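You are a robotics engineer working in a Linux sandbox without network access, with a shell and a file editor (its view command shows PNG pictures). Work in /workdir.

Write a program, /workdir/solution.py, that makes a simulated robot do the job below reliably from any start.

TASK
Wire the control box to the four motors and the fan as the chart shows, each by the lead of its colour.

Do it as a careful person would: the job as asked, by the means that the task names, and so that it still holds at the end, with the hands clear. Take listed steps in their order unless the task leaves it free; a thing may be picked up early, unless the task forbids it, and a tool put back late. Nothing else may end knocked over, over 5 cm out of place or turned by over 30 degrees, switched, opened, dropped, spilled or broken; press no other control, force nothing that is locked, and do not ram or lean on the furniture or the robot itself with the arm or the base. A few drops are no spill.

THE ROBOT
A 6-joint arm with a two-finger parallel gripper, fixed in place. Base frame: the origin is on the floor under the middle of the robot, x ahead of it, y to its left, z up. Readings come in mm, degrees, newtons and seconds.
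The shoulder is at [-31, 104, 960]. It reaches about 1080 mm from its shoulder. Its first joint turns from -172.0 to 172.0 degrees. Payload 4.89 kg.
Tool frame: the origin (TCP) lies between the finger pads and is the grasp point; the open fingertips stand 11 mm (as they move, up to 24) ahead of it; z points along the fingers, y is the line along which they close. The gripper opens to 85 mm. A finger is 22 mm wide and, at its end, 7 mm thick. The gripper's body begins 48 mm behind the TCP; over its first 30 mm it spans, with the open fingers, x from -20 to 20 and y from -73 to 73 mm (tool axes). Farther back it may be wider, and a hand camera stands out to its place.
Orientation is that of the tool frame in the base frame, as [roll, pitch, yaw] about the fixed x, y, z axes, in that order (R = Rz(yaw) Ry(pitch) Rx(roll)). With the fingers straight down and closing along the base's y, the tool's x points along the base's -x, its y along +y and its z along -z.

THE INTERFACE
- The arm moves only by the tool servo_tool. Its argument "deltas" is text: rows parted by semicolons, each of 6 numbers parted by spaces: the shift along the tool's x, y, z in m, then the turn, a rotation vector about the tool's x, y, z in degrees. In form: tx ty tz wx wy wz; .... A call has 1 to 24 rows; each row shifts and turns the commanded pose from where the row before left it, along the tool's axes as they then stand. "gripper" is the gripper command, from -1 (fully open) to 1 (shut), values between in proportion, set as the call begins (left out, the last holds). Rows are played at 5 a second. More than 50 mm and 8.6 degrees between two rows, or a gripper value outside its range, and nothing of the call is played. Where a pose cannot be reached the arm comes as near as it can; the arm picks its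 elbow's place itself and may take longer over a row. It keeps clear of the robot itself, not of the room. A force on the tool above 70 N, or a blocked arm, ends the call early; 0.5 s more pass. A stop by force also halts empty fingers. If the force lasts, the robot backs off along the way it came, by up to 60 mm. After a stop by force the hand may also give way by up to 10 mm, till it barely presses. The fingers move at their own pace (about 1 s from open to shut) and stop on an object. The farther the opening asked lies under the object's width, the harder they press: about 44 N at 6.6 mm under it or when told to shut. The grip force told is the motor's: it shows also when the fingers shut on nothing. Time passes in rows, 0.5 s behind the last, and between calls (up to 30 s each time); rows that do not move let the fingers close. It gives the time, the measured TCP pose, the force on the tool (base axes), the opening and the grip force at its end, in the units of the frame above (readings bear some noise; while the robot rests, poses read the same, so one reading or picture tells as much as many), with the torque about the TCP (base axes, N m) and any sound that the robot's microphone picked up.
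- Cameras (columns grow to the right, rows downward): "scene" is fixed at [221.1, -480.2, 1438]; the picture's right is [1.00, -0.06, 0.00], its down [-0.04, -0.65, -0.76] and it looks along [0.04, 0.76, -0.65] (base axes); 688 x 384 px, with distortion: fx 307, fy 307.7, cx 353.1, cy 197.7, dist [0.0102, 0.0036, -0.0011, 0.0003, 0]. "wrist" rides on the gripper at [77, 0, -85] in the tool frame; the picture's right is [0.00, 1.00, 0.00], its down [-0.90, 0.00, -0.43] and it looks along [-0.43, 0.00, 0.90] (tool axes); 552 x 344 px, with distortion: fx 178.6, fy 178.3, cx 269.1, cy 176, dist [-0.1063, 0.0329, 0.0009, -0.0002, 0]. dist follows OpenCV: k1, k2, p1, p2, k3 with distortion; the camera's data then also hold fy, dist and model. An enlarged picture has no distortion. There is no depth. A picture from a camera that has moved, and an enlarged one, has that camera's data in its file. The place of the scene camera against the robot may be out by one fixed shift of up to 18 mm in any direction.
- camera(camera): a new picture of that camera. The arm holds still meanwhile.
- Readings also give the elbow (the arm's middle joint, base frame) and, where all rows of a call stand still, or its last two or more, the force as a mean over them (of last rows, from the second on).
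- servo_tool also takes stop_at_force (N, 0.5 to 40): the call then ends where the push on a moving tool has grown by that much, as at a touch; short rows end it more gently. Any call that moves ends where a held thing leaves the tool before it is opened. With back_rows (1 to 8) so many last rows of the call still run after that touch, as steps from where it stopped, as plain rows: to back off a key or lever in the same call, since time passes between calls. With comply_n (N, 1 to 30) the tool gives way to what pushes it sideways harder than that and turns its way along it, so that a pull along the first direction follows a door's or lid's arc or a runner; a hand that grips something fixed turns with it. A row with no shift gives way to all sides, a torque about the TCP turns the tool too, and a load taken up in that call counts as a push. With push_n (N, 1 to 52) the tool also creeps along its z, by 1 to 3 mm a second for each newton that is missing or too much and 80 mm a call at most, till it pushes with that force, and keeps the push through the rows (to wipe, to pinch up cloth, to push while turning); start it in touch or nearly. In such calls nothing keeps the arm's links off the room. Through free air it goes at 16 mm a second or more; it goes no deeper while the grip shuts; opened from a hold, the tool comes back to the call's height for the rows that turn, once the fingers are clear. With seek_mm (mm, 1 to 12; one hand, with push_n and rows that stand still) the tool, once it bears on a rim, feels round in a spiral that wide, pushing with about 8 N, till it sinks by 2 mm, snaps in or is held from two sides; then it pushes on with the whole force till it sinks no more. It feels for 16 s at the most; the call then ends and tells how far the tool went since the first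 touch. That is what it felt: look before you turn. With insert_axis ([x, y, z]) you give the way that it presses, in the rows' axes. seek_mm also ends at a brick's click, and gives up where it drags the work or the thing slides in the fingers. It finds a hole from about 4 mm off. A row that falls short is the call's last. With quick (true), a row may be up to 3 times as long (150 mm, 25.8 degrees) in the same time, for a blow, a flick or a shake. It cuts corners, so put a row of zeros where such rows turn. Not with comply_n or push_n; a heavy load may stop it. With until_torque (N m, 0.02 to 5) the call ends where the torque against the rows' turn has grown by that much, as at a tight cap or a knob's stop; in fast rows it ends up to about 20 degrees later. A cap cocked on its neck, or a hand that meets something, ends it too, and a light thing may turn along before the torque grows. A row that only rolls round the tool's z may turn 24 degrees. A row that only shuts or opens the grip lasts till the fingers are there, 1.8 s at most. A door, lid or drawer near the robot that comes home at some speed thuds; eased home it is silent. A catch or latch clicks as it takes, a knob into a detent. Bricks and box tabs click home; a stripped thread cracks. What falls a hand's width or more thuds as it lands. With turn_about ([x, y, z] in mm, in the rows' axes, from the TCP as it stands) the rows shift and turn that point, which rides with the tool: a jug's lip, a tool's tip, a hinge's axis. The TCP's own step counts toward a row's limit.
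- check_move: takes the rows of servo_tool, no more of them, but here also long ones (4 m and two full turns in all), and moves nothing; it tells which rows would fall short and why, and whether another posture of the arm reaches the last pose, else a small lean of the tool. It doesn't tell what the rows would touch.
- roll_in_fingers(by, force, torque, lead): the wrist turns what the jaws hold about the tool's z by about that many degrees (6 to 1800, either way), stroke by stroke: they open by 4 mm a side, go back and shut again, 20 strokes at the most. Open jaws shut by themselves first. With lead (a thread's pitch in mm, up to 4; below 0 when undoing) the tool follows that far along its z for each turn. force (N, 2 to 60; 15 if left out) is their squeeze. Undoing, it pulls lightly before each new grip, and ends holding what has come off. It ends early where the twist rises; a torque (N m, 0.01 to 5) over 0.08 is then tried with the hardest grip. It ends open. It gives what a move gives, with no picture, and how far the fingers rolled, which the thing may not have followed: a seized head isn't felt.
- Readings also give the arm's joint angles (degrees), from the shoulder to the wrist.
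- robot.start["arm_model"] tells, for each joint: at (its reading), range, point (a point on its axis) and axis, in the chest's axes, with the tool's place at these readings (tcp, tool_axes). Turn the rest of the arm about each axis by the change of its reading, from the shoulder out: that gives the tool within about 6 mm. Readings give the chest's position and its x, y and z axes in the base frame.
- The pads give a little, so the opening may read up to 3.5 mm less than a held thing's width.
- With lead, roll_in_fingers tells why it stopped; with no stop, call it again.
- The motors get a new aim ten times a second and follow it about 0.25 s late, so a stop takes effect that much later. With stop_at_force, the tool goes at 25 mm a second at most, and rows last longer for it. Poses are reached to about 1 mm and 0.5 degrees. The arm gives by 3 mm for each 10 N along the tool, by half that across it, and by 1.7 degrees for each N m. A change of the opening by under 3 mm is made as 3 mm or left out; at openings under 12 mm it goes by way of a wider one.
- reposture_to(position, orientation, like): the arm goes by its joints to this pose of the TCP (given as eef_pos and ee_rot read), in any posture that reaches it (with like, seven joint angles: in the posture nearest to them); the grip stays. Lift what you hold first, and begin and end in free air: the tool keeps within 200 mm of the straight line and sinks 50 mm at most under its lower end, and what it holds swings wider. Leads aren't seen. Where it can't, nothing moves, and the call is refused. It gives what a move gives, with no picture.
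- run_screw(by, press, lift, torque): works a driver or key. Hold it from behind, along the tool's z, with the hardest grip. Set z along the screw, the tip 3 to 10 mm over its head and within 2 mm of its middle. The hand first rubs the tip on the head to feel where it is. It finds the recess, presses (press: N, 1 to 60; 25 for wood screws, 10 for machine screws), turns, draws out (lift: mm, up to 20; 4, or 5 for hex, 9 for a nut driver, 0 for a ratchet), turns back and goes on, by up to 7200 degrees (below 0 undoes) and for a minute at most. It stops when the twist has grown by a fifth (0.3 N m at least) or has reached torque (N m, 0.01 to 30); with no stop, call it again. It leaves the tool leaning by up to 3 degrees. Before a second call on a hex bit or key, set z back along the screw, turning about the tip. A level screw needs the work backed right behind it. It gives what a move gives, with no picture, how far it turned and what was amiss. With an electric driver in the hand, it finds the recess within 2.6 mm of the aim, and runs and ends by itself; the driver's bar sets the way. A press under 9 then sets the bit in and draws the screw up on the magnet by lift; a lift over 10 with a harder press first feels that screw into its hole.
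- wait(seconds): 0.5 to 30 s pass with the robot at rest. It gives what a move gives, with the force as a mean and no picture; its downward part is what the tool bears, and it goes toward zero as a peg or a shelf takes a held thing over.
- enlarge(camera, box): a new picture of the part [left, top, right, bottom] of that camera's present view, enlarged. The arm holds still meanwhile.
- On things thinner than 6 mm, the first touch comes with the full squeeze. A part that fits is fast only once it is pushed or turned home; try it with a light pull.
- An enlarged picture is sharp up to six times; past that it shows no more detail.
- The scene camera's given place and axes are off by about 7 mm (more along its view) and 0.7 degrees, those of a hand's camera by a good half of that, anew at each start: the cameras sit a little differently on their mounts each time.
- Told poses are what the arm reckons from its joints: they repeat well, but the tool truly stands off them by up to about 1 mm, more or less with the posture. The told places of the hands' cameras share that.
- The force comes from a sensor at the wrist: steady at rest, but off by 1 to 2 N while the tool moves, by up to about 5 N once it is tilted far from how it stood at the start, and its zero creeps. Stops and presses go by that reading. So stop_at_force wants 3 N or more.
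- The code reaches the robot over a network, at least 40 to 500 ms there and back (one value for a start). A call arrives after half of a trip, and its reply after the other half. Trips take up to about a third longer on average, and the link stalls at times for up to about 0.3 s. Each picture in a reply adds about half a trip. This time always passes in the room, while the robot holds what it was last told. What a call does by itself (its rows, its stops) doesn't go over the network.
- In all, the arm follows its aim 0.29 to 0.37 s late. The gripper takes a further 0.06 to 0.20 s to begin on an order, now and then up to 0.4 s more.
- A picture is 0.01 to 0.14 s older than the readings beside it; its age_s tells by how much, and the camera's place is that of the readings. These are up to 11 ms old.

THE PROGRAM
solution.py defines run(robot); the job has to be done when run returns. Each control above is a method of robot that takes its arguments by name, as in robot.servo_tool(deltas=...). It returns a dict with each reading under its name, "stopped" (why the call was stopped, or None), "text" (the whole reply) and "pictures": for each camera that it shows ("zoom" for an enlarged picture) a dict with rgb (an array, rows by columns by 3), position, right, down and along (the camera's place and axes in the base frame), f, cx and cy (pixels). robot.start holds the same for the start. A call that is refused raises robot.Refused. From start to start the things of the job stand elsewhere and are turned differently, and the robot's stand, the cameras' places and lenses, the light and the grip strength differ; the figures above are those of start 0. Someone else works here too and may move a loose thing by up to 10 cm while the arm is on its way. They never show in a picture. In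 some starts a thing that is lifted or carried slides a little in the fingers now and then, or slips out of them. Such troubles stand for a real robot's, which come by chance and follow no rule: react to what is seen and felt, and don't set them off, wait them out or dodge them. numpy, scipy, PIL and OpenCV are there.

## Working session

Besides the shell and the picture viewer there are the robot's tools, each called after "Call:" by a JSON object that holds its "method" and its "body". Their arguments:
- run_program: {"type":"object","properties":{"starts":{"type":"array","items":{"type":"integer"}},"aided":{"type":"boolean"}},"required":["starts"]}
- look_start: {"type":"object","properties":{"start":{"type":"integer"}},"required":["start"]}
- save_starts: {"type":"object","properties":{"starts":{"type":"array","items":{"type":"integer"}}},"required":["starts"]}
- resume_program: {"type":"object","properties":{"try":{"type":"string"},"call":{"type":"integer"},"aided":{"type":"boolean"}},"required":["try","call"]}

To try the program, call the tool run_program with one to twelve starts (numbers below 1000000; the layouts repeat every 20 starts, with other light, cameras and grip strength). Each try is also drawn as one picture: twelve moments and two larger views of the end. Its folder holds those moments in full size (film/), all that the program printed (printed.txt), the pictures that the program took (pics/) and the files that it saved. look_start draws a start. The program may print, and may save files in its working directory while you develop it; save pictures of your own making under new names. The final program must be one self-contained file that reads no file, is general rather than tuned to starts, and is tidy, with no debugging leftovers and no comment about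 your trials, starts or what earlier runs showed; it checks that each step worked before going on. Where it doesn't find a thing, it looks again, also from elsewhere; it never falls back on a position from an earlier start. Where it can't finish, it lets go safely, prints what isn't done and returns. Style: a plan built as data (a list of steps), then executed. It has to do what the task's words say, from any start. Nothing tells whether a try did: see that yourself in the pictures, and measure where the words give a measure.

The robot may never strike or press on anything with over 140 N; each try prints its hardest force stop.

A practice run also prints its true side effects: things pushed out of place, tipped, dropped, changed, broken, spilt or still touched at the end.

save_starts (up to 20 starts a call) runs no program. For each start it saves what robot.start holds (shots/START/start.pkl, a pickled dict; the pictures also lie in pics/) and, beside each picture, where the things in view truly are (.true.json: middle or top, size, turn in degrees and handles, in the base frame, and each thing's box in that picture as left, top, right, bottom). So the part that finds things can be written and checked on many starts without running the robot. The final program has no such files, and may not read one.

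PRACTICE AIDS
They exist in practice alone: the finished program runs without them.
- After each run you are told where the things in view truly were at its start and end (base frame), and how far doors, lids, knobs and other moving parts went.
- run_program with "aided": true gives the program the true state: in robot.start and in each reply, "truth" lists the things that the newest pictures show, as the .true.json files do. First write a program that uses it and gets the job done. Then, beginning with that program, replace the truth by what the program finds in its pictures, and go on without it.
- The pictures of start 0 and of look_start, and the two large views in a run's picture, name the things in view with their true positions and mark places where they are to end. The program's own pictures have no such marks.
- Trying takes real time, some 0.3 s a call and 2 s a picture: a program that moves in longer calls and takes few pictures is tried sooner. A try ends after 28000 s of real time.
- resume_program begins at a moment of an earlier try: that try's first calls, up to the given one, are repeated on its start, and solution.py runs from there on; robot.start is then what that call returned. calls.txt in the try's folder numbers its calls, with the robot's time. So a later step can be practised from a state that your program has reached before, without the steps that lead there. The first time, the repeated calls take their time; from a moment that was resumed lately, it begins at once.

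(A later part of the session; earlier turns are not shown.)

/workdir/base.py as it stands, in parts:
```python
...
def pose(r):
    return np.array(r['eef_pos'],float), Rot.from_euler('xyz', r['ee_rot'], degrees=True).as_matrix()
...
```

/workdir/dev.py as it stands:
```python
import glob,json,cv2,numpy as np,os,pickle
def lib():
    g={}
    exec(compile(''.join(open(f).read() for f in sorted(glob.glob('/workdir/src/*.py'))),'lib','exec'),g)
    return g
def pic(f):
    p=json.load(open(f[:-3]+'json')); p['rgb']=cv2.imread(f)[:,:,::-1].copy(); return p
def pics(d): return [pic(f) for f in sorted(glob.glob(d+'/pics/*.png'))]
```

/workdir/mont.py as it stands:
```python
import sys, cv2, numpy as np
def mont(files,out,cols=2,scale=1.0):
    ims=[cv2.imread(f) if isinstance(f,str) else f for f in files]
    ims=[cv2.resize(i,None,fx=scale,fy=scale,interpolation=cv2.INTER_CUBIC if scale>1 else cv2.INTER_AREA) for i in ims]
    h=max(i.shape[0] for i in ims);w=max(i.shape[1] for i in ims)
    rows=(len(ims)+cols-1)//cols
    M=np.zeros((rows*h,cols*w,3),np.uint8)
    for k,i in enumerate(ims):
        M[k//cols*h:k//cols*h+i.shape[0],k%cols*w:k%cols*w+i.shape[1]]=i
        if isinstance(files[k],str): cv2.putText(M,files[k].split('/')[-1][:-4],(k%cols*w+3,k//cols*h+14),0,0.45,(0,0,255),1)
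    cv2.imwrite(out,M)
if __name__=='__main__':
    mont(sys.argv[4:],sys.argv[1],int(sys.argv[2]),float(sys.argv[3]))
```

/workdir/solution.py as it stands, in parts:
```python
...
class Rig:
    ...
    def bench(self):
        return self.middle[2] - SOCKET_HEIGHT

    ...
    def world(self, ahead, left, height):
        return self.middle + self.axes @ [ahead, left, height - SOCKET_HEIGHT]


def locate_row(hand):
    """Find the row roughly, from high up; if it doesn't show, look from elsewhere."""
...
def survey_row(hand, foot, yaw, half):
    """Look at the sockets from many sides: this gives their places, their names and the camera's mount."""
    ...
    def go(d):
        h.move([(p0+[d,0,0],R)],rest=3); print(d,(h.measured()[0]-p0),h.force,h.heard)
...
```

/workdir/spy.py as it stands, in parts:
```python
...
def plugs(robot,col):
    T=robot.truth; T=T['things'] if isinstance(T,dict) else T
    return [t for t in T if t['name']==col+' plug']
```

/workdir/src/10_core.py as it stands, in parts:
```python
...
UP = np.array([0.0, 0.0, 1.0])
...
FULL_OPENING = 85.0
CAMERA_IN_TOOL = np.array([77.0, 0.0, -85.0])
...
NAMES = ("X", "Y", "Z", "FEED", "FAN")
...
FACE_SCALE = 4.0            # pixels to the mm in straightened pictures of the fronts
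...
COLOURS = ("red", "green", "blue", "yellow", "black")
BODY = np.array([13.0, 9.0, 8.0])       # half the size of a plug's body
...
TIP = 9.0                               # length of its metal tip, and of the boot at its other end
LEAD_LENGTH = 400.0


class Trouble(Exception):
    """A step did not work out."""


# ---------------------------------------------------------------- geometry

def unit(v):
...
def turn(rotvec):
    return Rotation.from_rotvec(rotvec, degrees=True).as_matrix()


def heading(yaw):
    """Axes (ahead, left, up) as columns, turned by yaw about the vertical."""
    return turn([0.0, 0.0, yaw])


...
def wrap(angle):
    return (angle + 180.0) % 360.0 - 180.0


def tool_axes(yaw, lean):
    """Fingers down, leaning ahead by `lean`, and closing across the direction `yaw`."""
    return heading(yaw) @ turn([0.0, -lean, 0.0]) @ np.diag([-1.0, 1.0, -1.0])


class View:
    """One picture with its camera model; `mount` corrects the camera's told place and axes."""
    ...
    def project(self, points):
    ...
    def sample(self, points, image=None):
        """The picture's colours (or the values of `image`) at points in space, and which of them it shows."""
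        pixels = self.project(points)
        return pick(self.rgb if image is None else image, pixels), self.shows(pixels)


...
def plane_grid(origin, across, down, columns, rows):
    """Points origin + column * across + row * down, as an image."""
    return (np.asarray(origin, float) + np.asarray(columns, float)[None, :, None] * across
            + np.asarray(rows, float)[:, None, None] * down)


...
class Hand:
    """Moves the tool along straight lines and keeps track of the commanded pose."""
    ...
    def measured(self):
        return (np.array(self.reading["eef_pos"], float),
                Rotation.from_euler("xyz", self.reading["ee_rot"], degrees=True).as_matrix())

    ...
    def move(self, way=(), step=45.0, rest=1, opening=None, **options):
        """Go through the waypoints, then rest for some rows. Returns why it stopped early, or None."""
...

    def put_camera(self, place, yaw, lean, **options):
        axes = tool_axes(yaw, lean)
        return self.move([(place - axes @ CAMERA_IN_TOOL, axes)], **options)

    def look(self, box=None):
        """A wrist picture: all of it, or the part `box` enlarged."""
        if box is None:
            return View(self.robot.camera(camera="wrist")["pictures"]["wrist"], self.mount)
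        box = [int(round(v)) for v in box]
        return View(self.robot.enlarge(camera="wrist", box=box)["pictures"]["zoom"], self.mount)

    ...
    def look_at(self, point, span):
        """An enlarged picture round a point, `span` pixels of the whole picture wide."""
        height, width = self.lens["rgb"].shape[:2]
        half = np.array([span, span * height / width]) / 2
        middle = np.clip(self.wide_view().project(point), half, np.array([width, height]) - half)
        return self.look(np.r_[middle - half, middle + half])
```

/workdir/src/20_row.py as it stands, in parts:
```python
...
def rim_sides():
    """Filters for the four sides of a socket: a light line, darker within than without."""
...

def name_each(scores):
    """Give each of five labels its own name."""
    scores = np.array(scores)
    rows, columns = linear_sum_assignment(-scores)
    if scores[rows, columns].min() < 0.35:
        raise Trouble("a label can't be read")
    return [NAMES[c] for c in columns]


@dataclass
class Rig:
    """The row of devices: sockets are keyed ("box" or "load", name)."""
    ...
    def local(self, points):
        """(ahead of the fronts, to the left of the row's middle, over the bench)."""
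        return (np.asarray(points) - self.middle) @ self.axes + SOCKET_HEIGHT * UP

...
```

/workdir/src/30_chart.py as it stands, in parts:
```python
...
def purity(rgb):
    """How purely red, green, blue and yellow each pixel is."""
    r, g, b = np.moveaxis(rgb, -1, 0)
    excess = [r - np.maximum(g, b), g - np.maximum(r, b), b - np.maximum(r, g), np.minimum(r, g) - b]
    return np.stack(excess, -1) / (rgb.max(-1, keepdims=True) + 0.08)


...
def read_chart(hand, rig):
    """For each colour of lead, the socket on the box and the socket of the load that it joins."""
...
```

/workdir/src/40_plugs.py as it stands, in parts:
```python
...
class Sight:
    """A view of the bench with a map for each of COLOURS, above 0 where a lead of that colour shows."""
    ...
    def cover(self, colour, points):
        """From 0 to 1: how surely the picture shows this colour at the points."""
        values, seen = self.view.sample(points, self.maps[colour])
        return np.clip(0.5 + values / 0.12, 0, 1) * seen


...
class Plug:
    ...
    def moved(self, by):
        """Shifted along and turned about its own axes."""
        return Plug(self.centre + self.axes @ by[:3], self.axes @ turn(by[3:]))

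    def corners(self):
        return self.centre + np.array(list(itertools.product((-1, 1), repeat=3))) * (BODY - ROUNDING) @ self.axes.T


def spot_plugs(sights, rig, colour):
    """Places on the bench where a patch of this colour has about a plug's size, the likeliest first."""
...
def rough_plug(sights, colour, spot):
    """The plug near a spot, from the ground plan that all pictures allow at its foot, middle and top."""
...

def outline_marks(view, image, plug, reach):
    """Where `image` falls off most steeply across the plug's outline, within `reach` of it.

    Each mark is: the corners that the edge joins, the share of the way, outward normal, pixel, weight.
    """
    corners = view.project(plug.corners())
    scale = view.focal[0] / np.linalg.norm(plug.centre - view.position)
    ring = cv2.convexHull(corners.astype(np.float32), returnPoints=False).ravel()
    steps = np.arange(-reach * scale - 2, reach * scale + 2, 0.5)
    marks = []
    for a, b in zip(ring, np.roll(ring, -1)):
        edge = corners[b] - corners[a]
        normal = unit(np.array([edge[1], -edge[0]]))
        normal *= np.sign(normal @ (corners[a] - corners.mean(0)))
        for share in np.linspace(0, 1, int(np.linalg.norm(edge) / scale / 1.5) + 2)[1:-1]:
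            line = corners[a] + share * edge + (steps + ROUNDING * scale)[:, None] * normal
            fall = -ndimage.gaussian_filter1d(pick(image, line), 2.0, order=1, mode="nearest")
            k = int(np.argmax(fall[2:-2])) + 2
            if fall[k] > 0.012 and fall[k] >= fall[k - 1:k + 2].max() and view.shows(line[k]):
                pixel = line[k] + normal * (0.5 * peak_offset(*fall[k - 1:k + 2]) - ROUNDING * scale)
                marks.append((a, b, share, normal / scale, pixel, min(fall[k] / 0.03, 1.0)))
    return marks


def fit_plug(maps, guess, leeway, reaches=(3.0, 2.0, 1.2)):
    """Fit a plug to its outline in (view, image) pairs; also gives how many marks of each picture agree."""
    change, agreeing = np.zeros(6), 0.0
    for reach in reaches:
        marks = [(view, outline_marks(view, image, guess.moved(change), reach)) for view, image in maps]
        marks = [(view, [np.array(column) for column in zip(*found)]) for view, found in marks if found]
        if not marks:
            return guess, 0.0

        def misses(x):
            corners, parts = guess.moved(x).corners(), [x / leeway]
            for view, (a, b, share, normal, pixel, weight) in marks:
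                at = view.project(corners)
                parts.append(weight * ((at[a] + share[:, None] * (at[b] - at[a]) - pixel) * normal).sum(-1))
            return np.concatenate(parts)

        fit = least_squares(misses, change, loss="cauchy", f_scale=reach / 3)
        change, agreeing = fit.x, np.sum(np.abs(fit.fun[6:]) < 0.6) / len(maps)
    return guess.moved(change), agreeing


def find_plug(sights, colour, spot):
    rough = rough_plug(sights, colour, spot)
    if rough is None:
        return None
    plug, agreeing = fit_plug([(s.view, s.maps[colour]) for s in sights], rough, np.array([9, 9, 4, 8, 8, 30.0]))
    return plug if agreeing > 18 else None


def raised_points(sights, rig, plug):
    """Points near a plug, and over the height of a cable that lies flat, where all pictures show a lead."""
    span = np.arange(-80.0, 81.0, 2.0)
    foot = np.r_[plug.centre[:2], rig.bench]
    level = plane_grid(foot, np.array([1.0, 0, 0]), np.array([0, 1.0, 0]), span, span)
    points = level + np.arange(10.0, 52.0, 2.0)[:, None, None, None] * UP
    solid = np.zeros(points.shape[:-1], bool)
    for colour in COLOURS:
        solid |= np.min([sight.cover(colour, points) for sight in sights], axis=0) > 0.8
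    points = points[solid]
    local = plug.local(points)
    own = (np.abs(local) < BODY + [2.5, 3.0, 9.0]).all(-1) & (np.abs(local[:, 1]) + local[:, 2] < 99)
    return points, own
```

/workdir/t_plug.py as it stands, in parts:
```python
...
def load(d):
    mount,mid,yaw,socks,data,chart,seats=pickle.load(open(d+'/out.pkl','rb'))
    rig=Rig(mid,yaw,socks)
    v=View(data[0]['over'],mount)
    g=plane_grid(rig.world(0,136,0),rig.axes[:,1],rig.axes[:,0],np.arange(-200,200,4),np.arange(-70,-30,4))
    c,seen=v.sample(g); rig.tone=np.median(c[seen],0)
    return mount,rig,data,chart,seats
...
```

View /workdir/pics/v4.png

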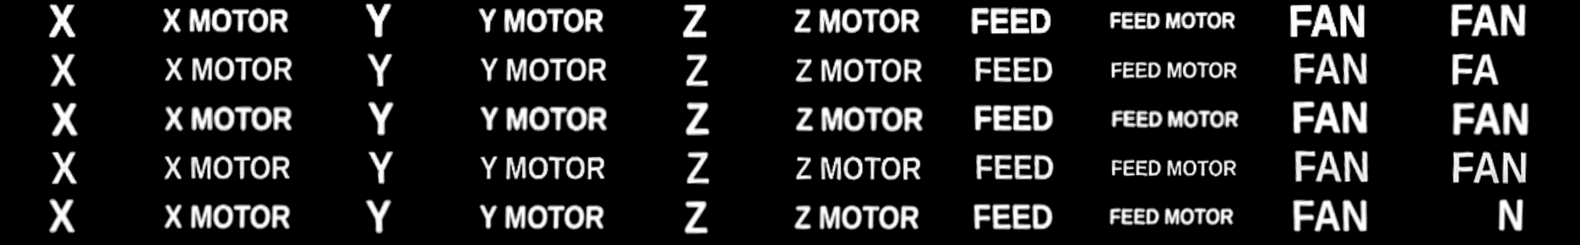

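```bash
cd /workdir && python3 - <<'E'
s=open('src/20_row.py').read()
old=s[s.index('def name_each'):s.index('@dataclass\nclass Rig')]
s=s.replace(old,'''def name_each(scores):
    """Give each of five labels its own name; one of them may follow from the other four."""
    scores = np.clip(scores, 0, None)
    rows, columns = linear_sum_assignment(-scores)
    if np.sort(scores[rows, columns])[1] < 0.45:
        raise Trouble("the labels can't be read")
    return [NAMES[c] for c in columns]


''')
open('src/20_row.py','w').write(s)

s=open('src/10_core.py').read()
s=s.replace('''LEAD_LENGTH = 400.0
''','''LEAD_LENGTH = 400.0

# The grip on a plug.
LEAN = 10.0
HOLD = np.array([5.5, 0.0, -21.5])      # the plug's middle from the TCP, in the plug's axes
PLUG_OPENING = 25.0
CABLE_OPENING = 14.0
GENTLE = 8.0                            # a move among the leads ends at this force
''')
s=s.replace('''    def put_camera(self, place, yaw, lean, **options):
        axes = tool_axes(yaw, lean)
        return self.move([(place - axes @ CAMERA_IN_TOOL, axes)], **options)
''','''    def follow_readings(self):
        """In free air the commanded pose lies within a rounding step of the measured one."""
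        position, axes = self.measured()
        rotvec = Rotation.from_matrix(self.axes @ axes.T).as_rotvec(degrees=True)
        self.position = np.clip(self.position, position - 0.4, position + 0.4)
        self.axes = turn(np.clip(rotvec, -0.25, 0.25)) @ axes

    def settle(self, position, axes, **options):
        """Correct the aim until the tool stands at this pose."""
        for _ in range(3):
            self.follow_readings()
            at, at_axes = self.measured()
            if np.abs(at - position).max() < 0.65 and np.abs(at_axes - axes).max() < 0.01:
                break
            if self.move([(position, axes)], rest=2, **options):
                break

    def put_camera(self, place, yaw, lean, **options):
        axes = tool_axes(yaw, lean)
        self.follow_readings()
        return self.move([(place - axes @ CAMERA_IN_TOOL, axes)], **options)
''')
open('src/10_core.py','w').write(s)

s=open('src/40_plugs.py').read()
s=s[:s.index('def raised_points')].rstrip()+'\n'
s=s.replace('''    def corners(self):''','''    def hides(self, eye, points):
        """Whether the lines of sight from `eye` through the points meet the body."""
        start = self.local(eye)
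        way = self.local(points) - start + 1e-6
        near, far = (-BODY - 1 - start) / way, (BODY + 1 - start) / way
        return np.minimum(near, far).max(-1) < np.maximum(near, far).min(-1)

    def corners(self):''')
s=s.replace('def outline_marks(view, image, plug, reach):','def outline_marks(view, image, plug, reach, flanks):')
s=s.replace('''        edge = corners[b] - corners[a]
''','''        if a ^ b == 4 and not flanks:
            continue
        edge = corners[b] - corners[a]
''')
s=s.replace('''    Each mark is: the corners''','''    The long edges count only with `flanks`.
    Each mark is: the corners''')
s=s.replace('def fit_plug(maps, guess, leeway, reaches=(3.0, 2.0, 1.2)):','def fit_plug(maps, guess, leeway, reaches=(3.0, 2.0, 1.2), flanks=True):')
s=s.replace('outline_marks(view, image, guess.moved(change), reach))','outline_marks(view, image, guess.moved(change), reach, flanks))')
old=s[s.index('def find_plug'):]
s=s.replace(old,'''def find_plug(sights, rig, colour, spot):
    """The plug near a spot, or None. One that lies about flat is taken as flat."""
    rough = rough_plug(sights, colour, spot)
    if rough is None:
        return None
    plug, agreeing = fit_plug([(s.view, s.maps[colour]) for s in sights], rough, (9, 9, 4, 8, 8, 30))
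    if agreeing < 18:
        return None
    pitch = -np.degrees(np.arcsin(plug.axes[2, 0]))
    if abs(pitch) < 3.5 and plug.centre[2] < rig.bench + BODY[2] + 1.2:
        return Plug(np.r_[plug.centre[:2], rig.bench + BODY[2]], heading(plug.yaw))
    return Plug(plug.centre, heading(plug.yaw) @ turn([0.0, pitch, 0.0]))


def plug_in_fingers(sight, colour, guess):
    """Where the picture shows the held plug, or None, and how much of its top is covered by another lead."""
    if colour == "black":
        image = -0.3 * np.log(sight.light.mean(-1) + 0.03)
        other = purity(sight.light).max(-1) > 0.22
    else:
        image = sight.maps[colour]
        other = image < -0.1
    image = cv2.GaussianBlur(image.astype(np.float32), (0, 0), 1.0)
    plug, agreeing = fit_plug([(sight.view, 1.5 * image)], guess, (30, 3, 30, 0.1, 0.1, 0.1), (5.0, 2.0, 0.8), flanks=False)
    top = plane_grid(plug.centre + BODY[2] * plug.axes[:, 2], *plug.axes.T[:2], np.arange(-10.0, 11.0), np.arange(-6.0, 7.0))
    return plug if agreeing >= 9 else None, sight.view.sample(top, other)[0].mean()


def socket_aside(view, rig, socket):
    """How far to the left of its known place the picture shows a socket's upright sides."""
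    columns = np.arange(-15, 15.1, 1 / FACE_SCALE)
    colours, _ = view.sample(plane_grid(socket + UP, rig.axes[:, 1], UP, columns, np.arange(-28, 29) / FACE_SCALE))
    light = np.log(colours.mean(-1) + 20.0)
    score = np.min([cv2.filter2D(light, -1, side)[28] for side in rim_sides()[:2]], axis=0) * (np.abs(columns) < 3)
    return columns[np.argmax(score)] if score.max() > 0.08 else 0.0
''')
s=s.replace("parts = guess.moved(x).corners(), [x / leeway]","parts = guess.moved(x).corners(), [x / np.array(leeway)]")
open('src/40_plugs.py','w').write(s)
E
cat > t_hand.py <<'E'
from t_plug import *
for d in sorted(glob.glob('runs/01[12]_start*')):
    mount,rig,data,chart,seats=load(d); print(d)
    for r in data:
        if 'pre' not in r: continue
        out=[];hs=[]
        for key in ('grip','pre'):
            p,(pos,R)=r[key]; A=R@tool_axes(0,LEAN).T; g=Plug(pos+A@HOLD,A)
            S=Sight(View(p,mount),rig); q,cov=plug_in_fingers(S,r['col'],g)
            hs.append(None if q is None else g.local(q.centre)); out.append(f"{hs[-1]} {cov:.2f}")
        sock=min(rig.sockets.values(),key=lambda s:np.linalg.norm(s-pos))
        a=socket_aside(S.view,rig,sock)
        print('  ',r['col'][:3],*out,'slide',None if any(h is None for h in hs) else hs[1]-hs[0],'aside',a,'err',None if q is None else round((rig.local(q.centre)-rig.local(sock))[1]-a,1))
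E
python3 t_hand.py
```

```text
runs/011_start10
   gre [ 0.5  0.8 -1.3] 0.00 [ 0.   0.8 -0.8] 0.00 slide [-0.5  0.   0.5] aside 0.25 err 0.7
   gre [-0.3  0.6 -0.9] 0.00 [-0.7  0.8 -1. ] 0.00 slide [-0.4  0.2 -0.1] aside 0.25 err 0.7
   red [-0.3  1.  -1.2] 0.00 [-0.4  1.  -0.9] 0.00 slide [-0.1  0.   0.3] aside 0.25 err 0.2
   red [ 0.2  0.7 -0.7] 0.00 [-0.3  0.9 -0.6] 0.00 slide [-0.6  0.2  0.1] aside 0.5 err 0.4
   blu [-2.2  0.6 -0.2] 0.00 [-2.5  0.8  0.1] 0.00 slide [-0.3  0.2  0.3] aside 0.25 err 0.9
   blu [-0.8  1.   0.2] 0.00 [-1.6  1.   0.4] 0.00 slide [-0.8 -0.   0.2] aside 0.25 err 1.0
   yel [-1.   1.3 -0.1] 0.11 [-1.9  1.   0.4] 0.00 slide [-0.9 -0.2  0.6] aside 0.25 err 0.3
   yel [-2.5  1.2  0.2] 0.00 [-3.   1.3  0.6] 0.00 slide [-0.5  0.1  0.4] aside 0.5 err -0.1
   bla [-2.3  0.7 -0.4] 0.00 [-2.1  1.  -0.8] 0.00 slide [ 0.2  0.3 -0.4] aside 0.5 err 0.1
   bla [-0.7  0.7 -1.1] 0.00 [-0.9  0.7 -0.6] 0.00 slide [-0.1  0.1  0.5] aside 0.25 err -0.5
runs/011_start14
   gre [ 0.8 -0.4  0. ] 0.00 [ 0.  -0.8  0. ] 0.00 slide [-0.8 -0.4 -0. ] aside -0.5 err -1.3
   gre [ 0.7 -1.1  0.3] 0.00 [-0.  -0.6  0.5] 0.00 slide [-0.7  0.4  0.2] aside 0.0 err -1.6
   red [ 0.6 -0.9  0.3] 0.00 [ 0.6 -1.   0.2] 0.00 slide [-0.  -0.1 -0.1] aside -0.25 err -2.1
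   red [-1.2 -0.6  1. ] 0.00 [-1.7 -0.8  1.6] 0.00 slide [-0.6 -0.2  0.7] aside 0.0 err -2.7
   blu [ 0.3 -0.8  1.1] 0.00 [ 0.2 -0.9  1.1] 0.00 slide [-0.1 -0.1  0.1] aside 0.0 err -2.6
   blu [ 2.  -0.8  2.4] 0.00 [ 1.6 -0.6  2.7] 0.00 slide [-0.5  0.2  0.3] aside 0.0 err -8.0
   bla [ 0.5 -0.8 -0.7] 0.00 [ 0.2 -0.7 -0.3] 0.00 slide [-0.3  0.1  0.4] aside 0.0 err -1.1
   bla [ 1.6 -0.6 -1.3] 0.00 [ 0.6 -0.5 -0.6] 0.00 slide [-1.   0.   0.7] aside 0.25 err -1.0
runs/011_start18
   gre [ 2.7  0.  -1. ] 0.00 [ 2.3  0.1 -0.5] 0.00 slide [-0.5  0.1  0.6] aside 0.25 err -0.3
   gre [ 1.6  0.1 -1.3] 0.00 [ 1.   0.4 -1.1] 0.00 slide [-0.6  0.3  0.1] aside 0.25 err -0.5
   red [ 2.5  0.3 -1.4] 0.00 [ 2.1  0.1 -0.9] 0.00 slide [-0.3 -0.3  0.5] aside 0.0 err -1.1
   red [ 2.3 -0.1  0.2] 0.00 [3.6 0.2 0.2] 0.00 slide [ 1.3  0.2 -0. ] aside 0.5 err -1.0
   blu [0.5 0.1 0.3] 0.00 [-0.1  0.3  0.6] 0.00 slide [-0.6  0.2  0.3] aside 0.5 err -0.4
   blu [-0.2  0.2  0.2] 0.00 [-0.5  0.3  0.1] 0.00 slide [-0.3  0.1 -0.2] aside 0.25 err 0.4
   yel [ 2.9 -0.2  2.5] 0.00 [3.8 0.3 1.7] 0.00 slide [ 1.   0.5 -0.8] aside 0.75 err -1.1
   yel [-1.8  0.7  0.2] 0.00 [-2.2  0.4 -0.2] 0.00 slide [-0.4 -0.3 -0.3] aside 0.25 err -0.7
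runs/011_start3
   gre [ 0.1  0.8 -1. ] 0.00 [ 0.2  0.6 -0.5] 0.00 slide [ 0.1 -0.2  0.5] aside 0.0 err -0.6
   gre [ 1.   0.7 -0.7] 0.00 [ 0.4  0.8 -0.3] 0.00 slide [-0.6  0.1  0.4] aside 0.25 err -0.4
   red [ 0.2  0.8 -0.9] 0.00 [-0.8  0.9 -0.6] 0.00 slide [-1.   0.1  0.3] aside 0.5 err -0.5
   red [ 1.8  1.  -1.2] 0.00 [ 0.9  0.6 -1. ] 0.00 slide [-1.  -0.4  0.2] aside 0.0 err -0.3
   blu [-2.4  0.7 -0.1] 0.00 [-2.3  0.9  0.2] 0.00 slide [0.1 0.2 0.3] aside 0.25 err -0.5
   blu [-0.1  0.6 -1.2] 0.00 [-0.8  0.6 -1.1] 0.00 slide [-0.6 -0.   0.1] aside 0.0 err -0.6
   yel [-1.8  0.4 -0.4] 0.00 [-2.5  0.9  0.1] 0.00 slide [-0.7  0.5  0.4] aside 0.25 err -0.7
   yel [-0.1  0.8 -0.9] 0.00 [-1.2  0.9 -0.5] 0.00 slide [-1.2  0.1  0.4] aside 0.5 err -0.6
   bla [-1.2  0.9 -1.2] 0.00 [-1.1  0.8 -1. ] 0.00 slide [ 0.  -0.   0.2] aside 0.25 err -0.7
   bla [-2.4  0.5 -0.8] 0.00 [-2.2  0.5 -1. ] 0.00 slide [ 0.2  0.  -0.2] aside 0.25 err -0.8
runs/011_start8
   gre [ 1.3  0.  -0.7] 0.00 [ 0.7 -0.1 -0.1] 0.00 slide [-0.6 -0.1  0.6] aside 0.25 err -1.0
   gre [ 1.2  0.2 -0.6] 0.00 [ 0.7  0.  -0.2] 0.00 slide [-0.5 -0.2  0.3] aside 0.25 err -1.4
   red [ 1.3  0.  -0. ] 0.23 [ 0.7 -0.1  0.4] 0.31 slide [-0.6 -0.1  0.5] aside 0.0 err -1.6
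   blu [ 0.4 -0.1 -0.1] 0.00 [ 0.1 -0.1  0.1] 0.00 slide [-0.3  0.   0.2] aside 0.25 err -1.1
   yel [ 0.7  0.4 -0.9] 0.00 [ 0.2 -0.  -0.3] 0.00 slide [-0.6 -0.4  0.6] aside 0.25 err -0.3
   yel [ 1.2  0.  -0.7] 0.00 [ 0.7 -0.1 -0.2] 0.00 slide [-0.5 -0.2  0.6] aside 0.0 err -0.8
   bla [ 1.8  0.2 -1.4] 0.00 [ 1.4  0.1 -0.8] 0.00 slide [-0.3 -0.   0.6] aside 0.0 err -0.4
   bla [ 0.6  0.2 -1.2] 0.00 [-0.2 -0.1 -1. ] 0.00 slide [-0.9 -0.4  0.2] aside 0.25 err -0.6
runs/012_start14
   gre [ 1.4 -0.6  0.4] 0.00 [ 0.5 -0.9  0.6] 0.00 slide [-0.9 -0.3  0.2] aside -0.25 err -0.6
   gre [ 1.2 -0.7  0.7] 0.00 [ 0.6 -0.7  1. ] 0.00 slide [-0.6  0.   0.3] aside 0.0 err -0.6
   red [ 0.9 -0.8  1.1] 0.00 [ 0.4 -0.8  1. ] 0.00 slide [-0.5  0.  -0.1] aside 0.0 err -1.1
   red [ 0.2 -0.4  0.6] 0.00 [ 0.1 -0.4  0.9] 0.00 slide [-0.1 -0.1  0.3] aside 0.5 err -1.2
   blu [-0.7 -0.7  1.1] 0.00 [-0.8 -1.   1.5] 0.00 slide [-0.  -0.3  0.4] aside 0.0 err -0.9
   blu [-1.3 -0.4  1.4] 0.00 [-1.2 -0.7  1.8] 0.00 slide [ 0.1 -0.3  0.4] aside 0.0 err -0.6
   yel [-0.6 -0.8  1.6] 0.00 [-1.7 -0.9  1.9] 0.00 slide [-1.1 -0.1  0.3] aside 0.0 err -0.9
   yel [-0.9 -0.7  1.6] 0.00 [-1.7 -0.7  1.7] 0.00 slide [-0.8 -0.   0.2] aside 0.0 err -1.7
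   bla [-2.2 -0.6  0.2] 0.00 [-2.5 -0.6  1. ] 0.00 slide [-0.3  0.1  0.7] aside 0.0 err -1.2
   bla [-0.6 -0.6  0.6] 0.00 [-1.6 -0.7  1.3] 0.00 slide [-1.  -0.   0.7] aside 0.25 err -1.7
```

```bash
cd /workdir && sed -i 's/HOLD = np.array(\[5.5, 0.0, -21.5\])/HOLD = np.array([6.5, 0.0, -21.5])/' src/10_core.py && cat > src/50_room.py <<'E'


# ---------------------------------------------------------------- room for the fingers

@dataclass
class Grasp:
    """The fingers placed as for a plug that lies at `frame`."""
    frame: Plug
    opening: float = PLUG_OPENING

    @property
    def pose(self):
        return self.frame.centre - self.frame.axes @ HOLD, self.frame.axes @ tool_axes(0.0, LEAN)

    def possible(self, rig):
        """Whether the wrist turns that far, and fingers, knuckles, body and camera stay off the devices."""
        side = self.opening / 2
        outline = np.array([(11, side + 15, 24), (20, side + 30, -20), (22, side + 33, -70), (40, 45, -90)], float)
        points = np.vstack([outline * (x, y, 1) for x in (1, -1) for y in (1, -1)] + [[(105, 30, -70), (105, -30, -70)]])
        position, axes = self.pose
        ahead, _, height = rig.local(position + points @ axes.T).T
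        limit = np.select([height < 72, height < 130], [-3.0, 6.0], np.inf)
        return abs(wrap(self.frame.yaw - rig.yaw)) < 115 and bool((ahead < limit).all())


@dataclass
class Clutter:
    """Points round a plug that lie on raised cables, and on other plugs."""
    cables: np.ndarray
    plugs: np.ndarray

    @staticmethod
    def count(points, frame, back, front, side):
        ahead, left, _ = ((points - frame.centre) @ heading(frame.yaw)).T
        return np.count_nonzero((ahead > -back) & (ahead < front) & (np.abs(left) < side))

    def at_fingers(self, grasp, margin=0.0):
        side = grasp.opening / 2 + margin
        return (self.count(self.cables, grasp.frame, 19 + margin, 11 + margin, side + 7.5)
                + 3 * self.count(self.plugs, grasp.frame, 15 + margin, 11 + margin, side + 15))

    def at_plug(self, plug, margin=0.0):
        """What would hinder taking a plug and lifting it."""
        length = BODY[0] + TIP + margin
        return self.at_fingers(Grasp(plug), margin) + self.count(self.cables, plug, length, length, BODY[1] + margin)

    def in_path(self, plug):
        return 3 * self.count(self.plugs, plug, BODY[0] + TIP, BODY[0] + TIP, BODY[1] + 1)


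def clutter_round(sights, rig, colour, plug, seated):
    """The clutter round a plug: where all pictures show the same colour of lead, and the seated plugs."""
    span, heights = np.arange(-84.0, 85.0, 2.0), np.arange(4.0, 52.0, 2.0)
    level = plane_grid(np.r_[plug.centre[:2], rig.bench], np.array([1.0, 0, 0]), np.array([0, 1.0, 0]), span, span)
    points = level + heights[:, None, None, None] * UP
    solid = np.zeros(points.shape[:-1], bool)
    for other in COLOURS:
        shown = np.min([sight.cover(other, points) for sight in sights], axis=0) > 0.8
        if other == colour:
            shown[shown] = np.sum([plug.hides(s.view.position, points[shown]) for s in sights], axis=0) < 2
        solid |= shown
    ahead, left, up = np.moveaxis(plug.local(points), -1, 0)
    solid &= ~((np.abs(left) < 7 - (ahead + 20).clip(None, 0) / 4) & (ahead < 0) & (ahead > -70) & (up < 9))
    solid &= ~(np.abs(plug.local(points)) < BODY + (TIP + 1, 2.5, 2.0)).all(-1) & (rig.local(points)[..., 0] < -2)
    standing = [plane_grid(rig.sockets[key], -rig.axes[:, 0], rig.axes[:, 1], np.arange(0, 36, 2), np.arange(-16, 17, 2))
                for key in seated]
    return Clutter(points[heights >= 10][solid[heights >= 10]],
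                   np.vstack([level[solid[heights <= 12].all(0)], np.reshape(standing, (-1, 3))]))


def towing_grasp(rig, plug, clutter, tried):
    """The freest grasp on a plug or on the cable right behind it, away from those tried before."""
    options = [(along, 0.0, PLUG_OPENING) for along in (0.0, 8.0, -8.0, -16.0)]
    options += [(along, twist, CABLE_OPENING) for along in (-32.0, -42.0) for twist in (0.0, 30.0, -30.0, 55.0, -55.0)]
    costs = []
    for (along, twist, opening), flip in itertools.product(options, (0.0, 180.0)):
        centre = plug.centre + along * plug.axes[:, 0]
        if opening == CABLE_OPENING:
            centre[2] = rig.bench + BODY[2] - 2.5
        grasp = Grasp(Plug(centre, heading(plug.yaw + twist + flip)), opening)
        if grasp.possible(rig):
            again = sum(np.linalg.norm(centre - place) < 12 for place in tried)
            costs.append((clutter.at_fingers(grasp) + abs(along) / 4 + abs(twist) / 4 + 150 * again, grasp))
    if not costs:
        raise Trouble("the plug lies out of the fingers' reach")
    return min(costs, key=lambda option: option[0])[1]


def towing_goal(rig, plug, grasp, clutter):
    """Where to take the grasp so that the plug comes to lie in the open."""
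    def towed(thing, shift, spin):
        return Plug(plug.centre + shift + heading(spin) @ (thing.centre - plug.centre), heading(spin) @ thing.axes)

    costs = []
    straighten = np.clip(wrap(rig.yaw - plug.yaw), -60, 60)
    for ahead, left, spin in itertools.product(range(-60, 41, 10), range(-50, 51, 10), (0.0, straighten)):
        shift, distance = rig.axes @ [ahead, left, 0], np.hypot(ahead, left)
        way = [(towed(plug, share * shift, share * spin), Grasp(towed(grasp.frame, share * shift, share * spin), grasp.opening))
               for share in (0.33, 0.67, 1.0)]
        end, goal = way[-1]
        if distance < 20 or not -250 < rig.local(end.centre)[0] < -45 or not all(g.possible(rig) for _, g in way):
            continue
        cost = clutter.at_plug(end) + 0.3 * clutter.at_plug(end, 8.0) + 300 * (not Grasp(end).possible(rig))
        cost += sum(clutter.in_path(p) + 0.1 * clutter.at_fingers(g) for p, g in way)
        costs.append((cost + 0.3 * distance + 0.3 * max(ahead, 0) + 0.1 * abs(spin), goal))
    if not costs:
        raise Trouble("no room to move the plug to")
    return min(costs, key=lambda option: option[0])[1]
E
cat > src/60_job.py <<'E'


# ---------------------------------------------------------------- the job

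class Hindered(Trouble):
    """Something at the plug is in the way of the fingers."""


@dataclass(frozen=True)
class Step:
    """Put a plug of this colour into this socket."""
    colour: str
    socket: tuple

    def __str__(self):
        return f"{self.colour} lead into the {self.socket[1]} socket of the {self.socket[0]}"


def note(*words):
    pass


class Wiring:
    """Handles the plugs, and knows which steps are done."""

    def __init__(self, hand, rig, chart):
        self.hand, self.rig, self.chart = hand, rig, chart
        self.done = set()

    # ---- looking

    def sweep(self, stations=(300, 0, -300), back=270):
        """Pictures of the bench before the row, from above."""
        hand, rig, sights = self.hand, self.rig, []
        height, width = hand.lens["rgb"].shape[:2]
        for left in sorted(stations, reverse=rig.local(hand.position)[1] > 0):
            hand.put_camera(rig.world(-back, left, 330), rig.yaw, LEAN, opening=FULL_OPENING)
            sights.append(Sight(hand.look([0.2 * width, 0, 0.776 * width, 0.576 * height]), rig))
        return sights

    def inspect(self, spot):
        """Pictures of a spot from above and from two sides."""
        sights = []
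        for place, lean in (((10, 0, 245), -10), ((-125, 110, 205), 17), ((-125, -110, 205), 17)):
            self.hand.put_camera(spot + self.rig.axes @ place, self.rig.yaw, lean, rest=2)
            sights.append(Sight(self.hand.look_at(spot, 210), self.rig))
        return sights

    def free_plug(self, step):
        """The loose plug for a step, and the clutter round it. Of two, it is the one on the socket's side."""
        rig = self.rig
        other = next(key for key in self.chart[step.colour] if key != step.socket)
        loose = 1 if Step(step.colour, other) in self.done else 2
        side = rig.sockets[step.socket] - rig.sockets[other]
        for stations, back in (((300, 0, -300), 270), ((450, 150, -150, -450), 220), ((400, 130, -130, -400), 330)):
            spots = spot_plugs(self.sweep(stations, back), rig, step.colour)
            for spot in sorted(spots[:loose], key=lambda place: -place @ side) + spots[loose:loose + 1]:
                sights = self.inspect(spot)
                plug = find_plug(sights, rig, step.colour, spot)
                note("  spot", rig.local(spot), plug and (rig.local(plug.centre), round(plug.yaw), round(np.degrees(plug.axes[2, 0]))))
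                if plug is not None:
                    return plug, clutter_round(sights, rig, step.colour, plug, [s.socket for s in self.done])
        raise Trouble("no loose plug of that colour in sight")

    def look_down_at(self, colour, plug):
        """A last look before the fingers go down: the plug as it now lies."""
        sight = Sight(self.hand.look_at(plug.centre, 130), self.rig)
        seen, agreeing = fit_plug([(sight.view, sight.maps[colour])], plug, (9, 9, 0.05, 0.1, 0.1, 20))
        note("  hover", plug.local(seen.centre), round(wrap(seen.yaw - plug.yaw), 1), agreeing)
        if agreeing < 16 or np.linalg.norm(seen.centre - plug.centre) > 3.5:
            raise Trouble("the plug is no longer where it was")
        return seen

    def look_in_fingers(self, colour, expected):
        """Where the held plug sits, from where it should, in its own axes; and the picture."""
        position, axes = self.hand.measured()
        axes = axes @ tool_axes(0.0, LEAN).T
        nominal = Plug(position + axes @ HOLD, axes)
        sight = Sight(self.hand.look_at(nominal.centre, 96), self.rig)
        seen, covered = plug_in_fingers(sight, colour, nominal.moved(np.r_[expected, 0, 0, 0]))
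        note("  in fingers", seen and nominal.local(seen.centre), round(covered, 2), self.hand.width)
        if covered > 0.16:
            raise Hindered("another lead lies over the plug")
        if seen is None:
            raise Trouble("the plug doesn't sit right in the fingers")
        return nominal.local(seen.centre), sight.view

    # ---- single moves

    def hover(self, grasp):
        position, axes = grasp.pose
        self.hand.follow_readings()
        self.hand.move([(position + 60 * UP, axes)], opening=grasp.opening, rest=2)
        self.hand.settle(position + 60 * UP, axes)

    def close_on(self, grasp):
        """Go down gently and shut the fingers."""
        hand = self.hand
        position, axes = grasp.pose
        for _ in range(2):
            stopped = hand.move([(position, axes)], step=15, stop_at_force=GENTLE)
            if not stopped or hand.position[2] < position[2] + 2:
                break
            note("  descent stopped", hand.position - position, hand.force)
        else:
            raise Hindered("the fingers met something on the way down")
        hand.move(rest=3, opening=0)

    def let_go(self, opening=PLUG_OPENING + 3):
        """Open the fingers where they are and rise out of the leads."""
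        hand = self.hand
        hand.move(rest=2, opening=opening)
        rise = 150 - self.rig.local(hand.position)[2]
        if rise > 0:
            if hand.shift(min(rise, 60) * UP, step=20, stop_at_force=GENTLE):
                note("  caught on the way up", hand.force)
                hand.move(rest=3, opening=opening + 12)
            hand.shift((150 - self.rig.local(hand.position)[2]) * UP)

    def lay_down(self, grasp):
        """Take the held plug back to where it lay."""
        hand, rig = self.hand, self.rig
        position, axes = grasp.pose
        if hand.width > 8:
            back = min(-36 - rig.local(hand.position)[0], 0) * rig.axes[:, 0]
            lifted = hand.position + back
            lifted[2] = position[2] + 52
            if hand.position[2] > position[2] + 10:
                hand.move([(hand.position + back, hand.axes), (lifted, hand.axes), (position + 52 * UP, axes)],
                          step=22, stop_at_force=GENTLE + 4)
            hand.shift((position[2] + 1 - hand.position[2]) * UP, step=15, stop_at_force=5)

    def tow(self, colour, plug, clutter, tried):
        """Draw a plug along the bench to where it can be taken."""
        hand = self.hand
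        grasp = towing_grasp(self.rig, plug, clutter, tried)
        goal = towing_goal(self.rig, plug, grasp, clutter)
        note("  tow", plug.local(grasp.frame.centre), round(wrap(grasp.frame.yaw - plug.yaw)), clutter.at_fingers(grasp), "by", goal.frame.centre - grasp.frame.centre, round(wrap(goal.frame.yaw - grasp.frame.yaw)))
        tried.append(grasp.frame.centre)
        self.hover(grasp)
        try:
            self.close_on(grasp)
            note("  tow width", hand.width)
            if hand.width > 1:
                position, axes = goal.pose
                stopped = hand.move([(hand.position + 1.5 * UP, hand.axes), (position + 1.5 * UP, axes)], step=12, stop_at_force=GENTLE)
                note("  towed", stopped, hand.force)
        finally:
            self.let_go(grasp.opening + 3)

    def push(self, home, axes):
        """Push the held plug in, by small steps, until it is at its stop. Returns how far it is from `home`, and if it clicked."""
        hand, ahead = self.hand, self.rig.axes[:, 0]
        slack, clicked, log = hand.force @ ahead, False, []
        for depth in (-4.0, 0.0, 3.0, 5.5, 8.0, 10.0, 12.0, 14.0):
            stopped = hand.move([(home + depth * ahead, axes)], step=3, rest=2)
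            pressure = slack - hand.force @ ahead
            log.append(f"{(hand.measured()[0] - home) @ ahead:.1f}/{pressure:.0f}{'*' if hand.heard else ''}")
            if stopped or clicked or pressure > 35:
                break
            clicked = "snap" in hand.heard or "click" in hand.heard
        clicked = clicked or "snap" in hand.heard
        reached = hand.measured()[0]
        note("  push", *log, reached - home)
        hand.move([(reached - 0.5 * ahead, axes)], step=5, rest=2)
        return (reached - home) @ ahead, clicked

    # ---- one plug

    def take(self, colour, plug):
        """Grip a plug on the bench. Returns the grasp, where the plug sits in it, and where it seems to."""
        hand = self.hand
        self.hover(Grasp(plug))
        grasp = Grasp(self.look_down_at(colour, plug))
        self.close_on(grasp)
        note("  width", hand.width)
        if hand.width < 2 * BODY[2] - 2:
            raise Trouble("the fingers missed the plug")
        if abs(hand.width - 2 * BODY[1]) > 1.0:
            raise Hindered("the fingers hold more than the plug")
        sits = grasp.frame.axes.T @ (grasp.pose[0] - hand.measured()[0]) * (1, 0, 1)
        return grasp, sits, self.look_in_fingers(colour, sits)[0]

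    def carry(self, position, axes):
        """Take the held plug over the other leads and down to just before a socket."""
        hand, rig = self.hand, self.rig
        above = position + rig.axes @ [-8, 0, 26]
        lifted = np.r_[hand.position[:2], above[2]]
        clear = lifted + min(-60 - rig.local(lifted)[0], 0) * rig.axes[:, 0]
        way = [(lifted, hand.axes), (clear, hand.axes), (above, axes)]
        stopped = hand.move(way, step=22, stop_at_force=GENTLE)
        if stopped and hand.width > 8:
            note("  carry stopped", rig.local(hand.position), hand.force, stopped[:60])
            stopped = hand.move([(hand.position + 25 * UP, hand.axes), (above, axes)], step=22, stop_at_force=5)
        stopped = stopped or hand.move([(position, axes)], step=15, rest=2, stop_at_force=GENTLE)
        note("  carried", stopped, hand.force, hand.width)
        if hand.width < 8:
            raise Trouble("the plug slipped out of the fingers")
        if stopped:
            raise Hindered("the lead is caught")

    def insert(self, step, sits, seemed):
        """Line the held plug up with the socket by sight and push it in. Returns whether it clicked."""
        hand, rig = self.hand, self.rig
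        ahead, left = rig.axes.T[:2]
        axes, socket = tool_axes(rig.yaw, LEAN), rig.sockets[step.socket]
        seat = socket - BODY[0] * ahead - rig.axes @ HOLD
        before = (TIP + 6) * ahead
        self.carry(seat - rig.axes @ sits - before, axes)
        seems = seemed
        for nudge in (0.0, 0.0, 1.3, -1.3):
            seems, view = self.look_in_fingers(step.colour, seems)
            slide = (seems - seemed) * (1, 0, 1)
            slide *= np.linalg.norm(slide) > 1.5
            if np.abs(sits + slide).max() > 7:
                raise Trouble("the plug has slid in the fingers")
            aside = socket_aside(view, rig, socket) - seems[1]
            home = seat - rig.axes @ (sits + slide) + aside * left + nudge * UP
            hand.follow_readings()
            hand.move([(home - before, axes)], rest=2)
            hand.settle(home - before, axes)
            note("  aim", slide, round(aside, 1), hand.measured()[0] - home + before)
            short, clicked = self.push(home, axes)
            if clicked or short > -4.5:
                return clicked
            hand.move([(home - before, axes)], step=8, rest=2)
        raise Trouble("the plug doesn't go in")

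    def plug_in(self, step):
        """Do one step; a plug that is hard to get at is first drawn into the open."""
        hindered, tried, reason = False, [], "the plug stays hard to get at"
        for _ in range(6):
            plug, clutter = self.free_plug(step)
            note("  clutter", clutter.at_plug(plug), Grasp(plug).possible(self.rig))
            grasp = None
            try:
                if hindered or clutter.at_plug(plug) > 6 or not Grasp(plug).possible(self.rig):
                    hindered = False
                    self.tow(step.colour, plug, clutter, tried)
                    continue
                grasp, sits, seemed = self.take(step.colour, plug)
                clicked = self.insert(step, sits, seemed)
            except Trouble as trouble:
                note("  TROUBLE", trouble)
                hindered, reason = isinstance(trouble, Hindered), str(trouble)
                if grasp is not None:
                    self.lay_down(grasp)
                self.let_go()
                continue
            self.let_go()
            self.done.add(step)
            if not clicked:
                self.check(step)
            return
        raise Trouble(reason)

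    def seated_plug(self, step):
        """The plug in a step's socket as seen from above, or None."""
        hand, rig = self.hand, self.rig
        seat = Plug(rig.sockets[step.socket] - BODY[0] * rig.axes[:, 0], rig.axes)
        hand.put_camera(seat.centre + rig.axes @ [-45, 0, 170], rig.yaw, 12, rest=2, opening=FULL_OPENING)
        sight = Sight(hand.look_at(seat.centre, 110), rig)
        maps = [(sight.view, sight.maps[step.colour])]
        plug, agreeing = max((fit_plug(maps, seat.moved(np.r_[-out, np.zeros(5)]), (9, 2, 0.2, 0.5, 0.5, 4)) for out in (0.0, 5.0)),
                             key=lambda fit: fit[1])
        note("  seat", step, seat.local(plug.centre), agreeing)
        return plug if agreeing >= 14 else None

    def check(self, step):
        """See that a plug is in its socket, and press it home if it stands out."""
        hand, rig = self.hand, self.rig
        for _ in range(3):
            plug = self.seated_plug(step)
            if plug is None:
                break
            out = -BODY[0] - rig.local(plug.centre)[0]
            if out < 1.2:
                return
            grasp = Grasp(Plug(rig.sockets[step.socket] - (BODY[0] + out) * rig.axes[:, 0], rig.axes))
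            try:
                self.hover(grasp)
                self.close_on(grasp)
                start = hand.measured()[0]
                short, _ = self.push(start + out * rig.axes[:, 0], hand.axes)
            finally:
                self.let_go()
            if out + short < 0.6 and out < 2.5:
                return
        self.done.discard(step)
        raise Trouble("the plug isn't home")


def make_plan(wiring):
    """The steps in their order."""
    rig, chart = wiring.rig, wiring.chart
    sights = wiring.sweep()
    lying = {colour: [rig.local(spot)[:2] for spot in spot_plugs(sights, rig, colour)[:2]] for colour in chart}
    note("lying", lying)
    plan = []
    for colour in ("green", "red", "blue", "yellow", "black"):
        right, left = sorted(chart[colour], key=lambda key: rig.local(rig.sockets[key])[1])
        span = [rig.local(rig.sockets[key])[1] for key in (right, left)]
        middle = np.mean([place[1] for place in lying[colour]] or span)
        plan += [Step(colour, key) for key in ((right, left) if middle > np.mean(span) else (left, right))]
    return plan


def execute(wiring, plan):
    """Work through the plan, check every plug, and go back to what is still open. Returns what isn't done."""
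    reasons = {}
    for _ in range(3):
        for action, wanted in ((wiring.plug_in, False), (wiring.check, True)):
            for step in [step for step in plan if (step in wiring.done) == wanted]:
                try:
                    if not wanted: note(step)
                    action(step)
                except Trouble as trouble:
                    note("  FAILED", trouble)
                    reasons[step] = trouble
        if wiring.done == set(plan):
            break
    return [f"{step}: {reasons[step]}" for step in plan if step not in wiring.done]


def find_rig(hand):
    for row in locate_row(hand):
        try:
            return survey_row(hand, *row)
        except Trouble as trouble:
            note("survey", trouble)
            hand.shift(150 * UP)
    raise Trouble("the control box and the motors weren't found")


def run(robot):
    hand = Hand(robot)
    try:
        rig = find_rig(hand)
        wiring = Wiring(hand, rig, read_chart(hand, rig))
    except Trouble as trouble:
        print(f"Nothing is wired: {trouble}.")
        return
    note(rig.middle, rig.yaw, hand.mount, wiring.chart)
    undone = execute(wiring, make_plan(wiring))
    wiring.sweep()
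    hand.put_camera(rig.world(-300, 0, 380), rig.yaw, LEAN, opening=FULL_OPENING)
    for line in undone:
        print(f"Not done: {line}.")
E
cat > dbg.py <<'E'


_log=open('log.txt','w')
np.set_printoptions(precision=1,suppress=True,linewidth=250)
_state={'calls':0,'pics':0}
def note(*w):
    print(f"[{_state['calls']},{_state['pics']}]",*w,file=_log,flush=True)
    if any(k in str(w[0]) for k in ('TROUBLE','FAILED','survey')): print(*w)
class _Count:
    def __init__(s,r): s._r=r; s.start=r.start; s.Refused=r.Refused
    def __getattr__(s,k):
        f=getattr(s._r,k)
        def g(**kw):
            _state['calls']+=1; r=f(**kw); _state['pics']+=len(r.get('pictures') or {})
            if 'thud' in r.get('text',''): note('  HEARD thud')
            return r
        return g
_run=run
def run(robot):
    _run(_Count(robot))
_W=Wiring.__init__
def _init(s,hand,rig,chart):
    import pickle
    _W(s,hand,rig,chart); pickle.dump((hand.mount,rig.middle,rig.yaw,rig.sockets,rig.tone),open('rig.pkl','wb'))
Wiring.__init__=_init
E
cat > t_clut.py <<'E'
from t_plug import *
for d in sorted(glob.glob('runs/01[12]_start*')):
    mount,rig,data,chart,seats=load(d); out=[]
    for k,r in enumerate(data):
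        c=np.array(r['truth']['centre']); S=[Sight(View(p,mount),rig) for p in r['views']]
        p=find_plug(S,rig,r['col'],np.r_[c[:2],rig.bench+8])
        if p is None: continue
        t0=time.time(); cl=clutter_round(S,rig,r['col'],p,[]); n=cl.at_plug(p); t1=time.time()-t0
        s=f"{k}{r['col'][:3]} {n}{'' if Grasp(p).possible(rig) else 'X'}"
        if n>6 or not Grasp(p).possible(rig):
            g=towing_grasp(rig,p,cl,[]); go=towing_goal(rig,p,g,cl); s+=f" (g{p.local(g.frame.centre)[0]:.0f},{wrap(g.frame.yaw-p.yaw):.0f},{cl.at_fingers(g)} ->{go.frame.centre-g.frame.centre} t{t1:.1f} {time.time()-t0:.1f})"
        out.append(s)
    print(d,' | '.join(out))
E
python3 t_clut.py; cat src/*.py dbg.py > solution.py
```

```text
runs/011_start10 0gre 0 | 1gre 0 | 2red 0 | 3red 0 | 4blu 0 | 5blu 0 | 6yel 82 (g-42,0,5 ->[-0. 20.  0.] t0.1 0.2) | 7yel 0 | 8bla 0 | 9bla 2
runs/011_start14 0gre 0 | 1gre 2 | 2red 0 | 3red 119 (g0,0,0 ->[-20.  -0.   0.] t0.1 0.2) | 4blu 0 | 5blu 97 (g0,0,0 ->[-30.  -0.   0.] t0.1 0.1) | 6yel 6 | 7bla 0 | 8bla 0
runs/011_start18 0gre 0 | 1gre 9 (g0,0,0 ->[-20.  -0.   0.] t0.1 0.2) | 2red 0 | 3red 0 | 4blu 0 | 5blu 0 | 6yel 46 (g-32,0,7 ->[-0. 20.  0.] t0.1 0.2) | 7yel 0 | 8bla 1
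runs/011_start3 0gre 0 | 1gre 16 (g0,0,0 ->[-20.  -0.   0.] t0.1 0.2) | 2red 0 | 3red 4 | 4blu 0 | 5blu 0 | 6yel 0 | 7yel 0 | 8bla 0 | 9bla 0
runs/011_start8 0gre 0 | 1gre 0 | 2red 75 (g-32,0,0 ->[-0. 20.  0.] t0.1 0.2) | 4blu 37 (g0,0,1 ->[-20.  -0.   0.] t0.1 0.2) | 5blu 12 (g-32,0,0 ->[  0. -20.   0.] t0.1 0.2) | 6yel 38 (g-16,0,0 ->[  0. -20.   0.] t0.1 0.2) | 7yel 0 | 8bla 0 | 9bla 0
runs/012_start14 0gre 0 | 1gre 2 | 2red 45 (g-32,0,0 ->[  0. -20.   0.] t0.1 0.2) | 3red 0 | 4blu 0 | 5blu 0 | 6yel 24 (g8,0,1 ->[ 13.4 -13.5   0. ] t0.1 0.2) | 7yel 0 | 8bla 0 | 9bla 0
```

```bash
cd /workdir && cat > t_clut2.py <<'E'
from t_plug import *
ims=[]
for d,k in (('011_start14',3),('011_start14',5),('011_start18',1),('011_start3',1),('011_start8',4),('011_start8',5),('011_start10',6),('011_start8',6),('012_start14',6)):
    mount,rig,data,chart,seats=load('runs/'+d); r=data[k]
    c=np.array(r['truth']['centre']); S=[Sight(View(p,mount),rig) for p in r['views']]
    p=find_plug(S,rig,r['col'],np.r_[c[:2],rig.bench+8]); cl=clutter_round(S,rig,r['col'],p,[])
    v=S[2].view; im=v.rgb[:,:,::-1].copy()
    for q,z in zip(v.project(cl.cables),cl.cables[:,2]-rig.bench): cv2.circle(im,tuple(int(x) for x in q),0,(255,int(z*5),255),-1)
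    for q in v.project(cl.plugs): cv2.circle(im,tuple(int(x) for x in q),0,(255,255,0),-1)
    L=p.local(cl.cables); m=(np.abs(L[:,0])<22)&(np.abs(L[:,1])<20); print(d,k,m.sum(),L[m].min(0) if m.any() else '',L[m].max(0) if m.any() else '')
    ims.append(np.ascontiguousarray(im[::-1,::-1][40:300,100:450]))
mont(ims,'pics/v1.png',3,1.1)
E
python3 t_clut2.py
```

```text
011_start14 3 119 [12.8 -2.5 10. ] [21.7  9.  42. ]
011_start14 5 97 [12.6 -5.2 12. ] [21.3  7.8 42. ]
011_start18 1 9 [14.9  6.7 36. ] [19.2  8.6 42. ]
011_start3 1 16 [19.5  4.1 30. ] [21.7  6.1 42. ]
011_start8 4 36 [10.3 -8.6 26. ] [21.9  4.6 42. ]
011_start8 5 12 [-11.2  14.4  38. ] [-4.5 19.4 42. ]
011_start10 6 118 [-20.8 -18.   10. ] [20.8 -9.2 24. ]
011_start8 6 68 [-1.6  7.2 10. ] [21.6 19.6 22. ]
012_start14 6 25 [-21.2  -1.6   2. ] [-10.5  19.8  12. ]
```

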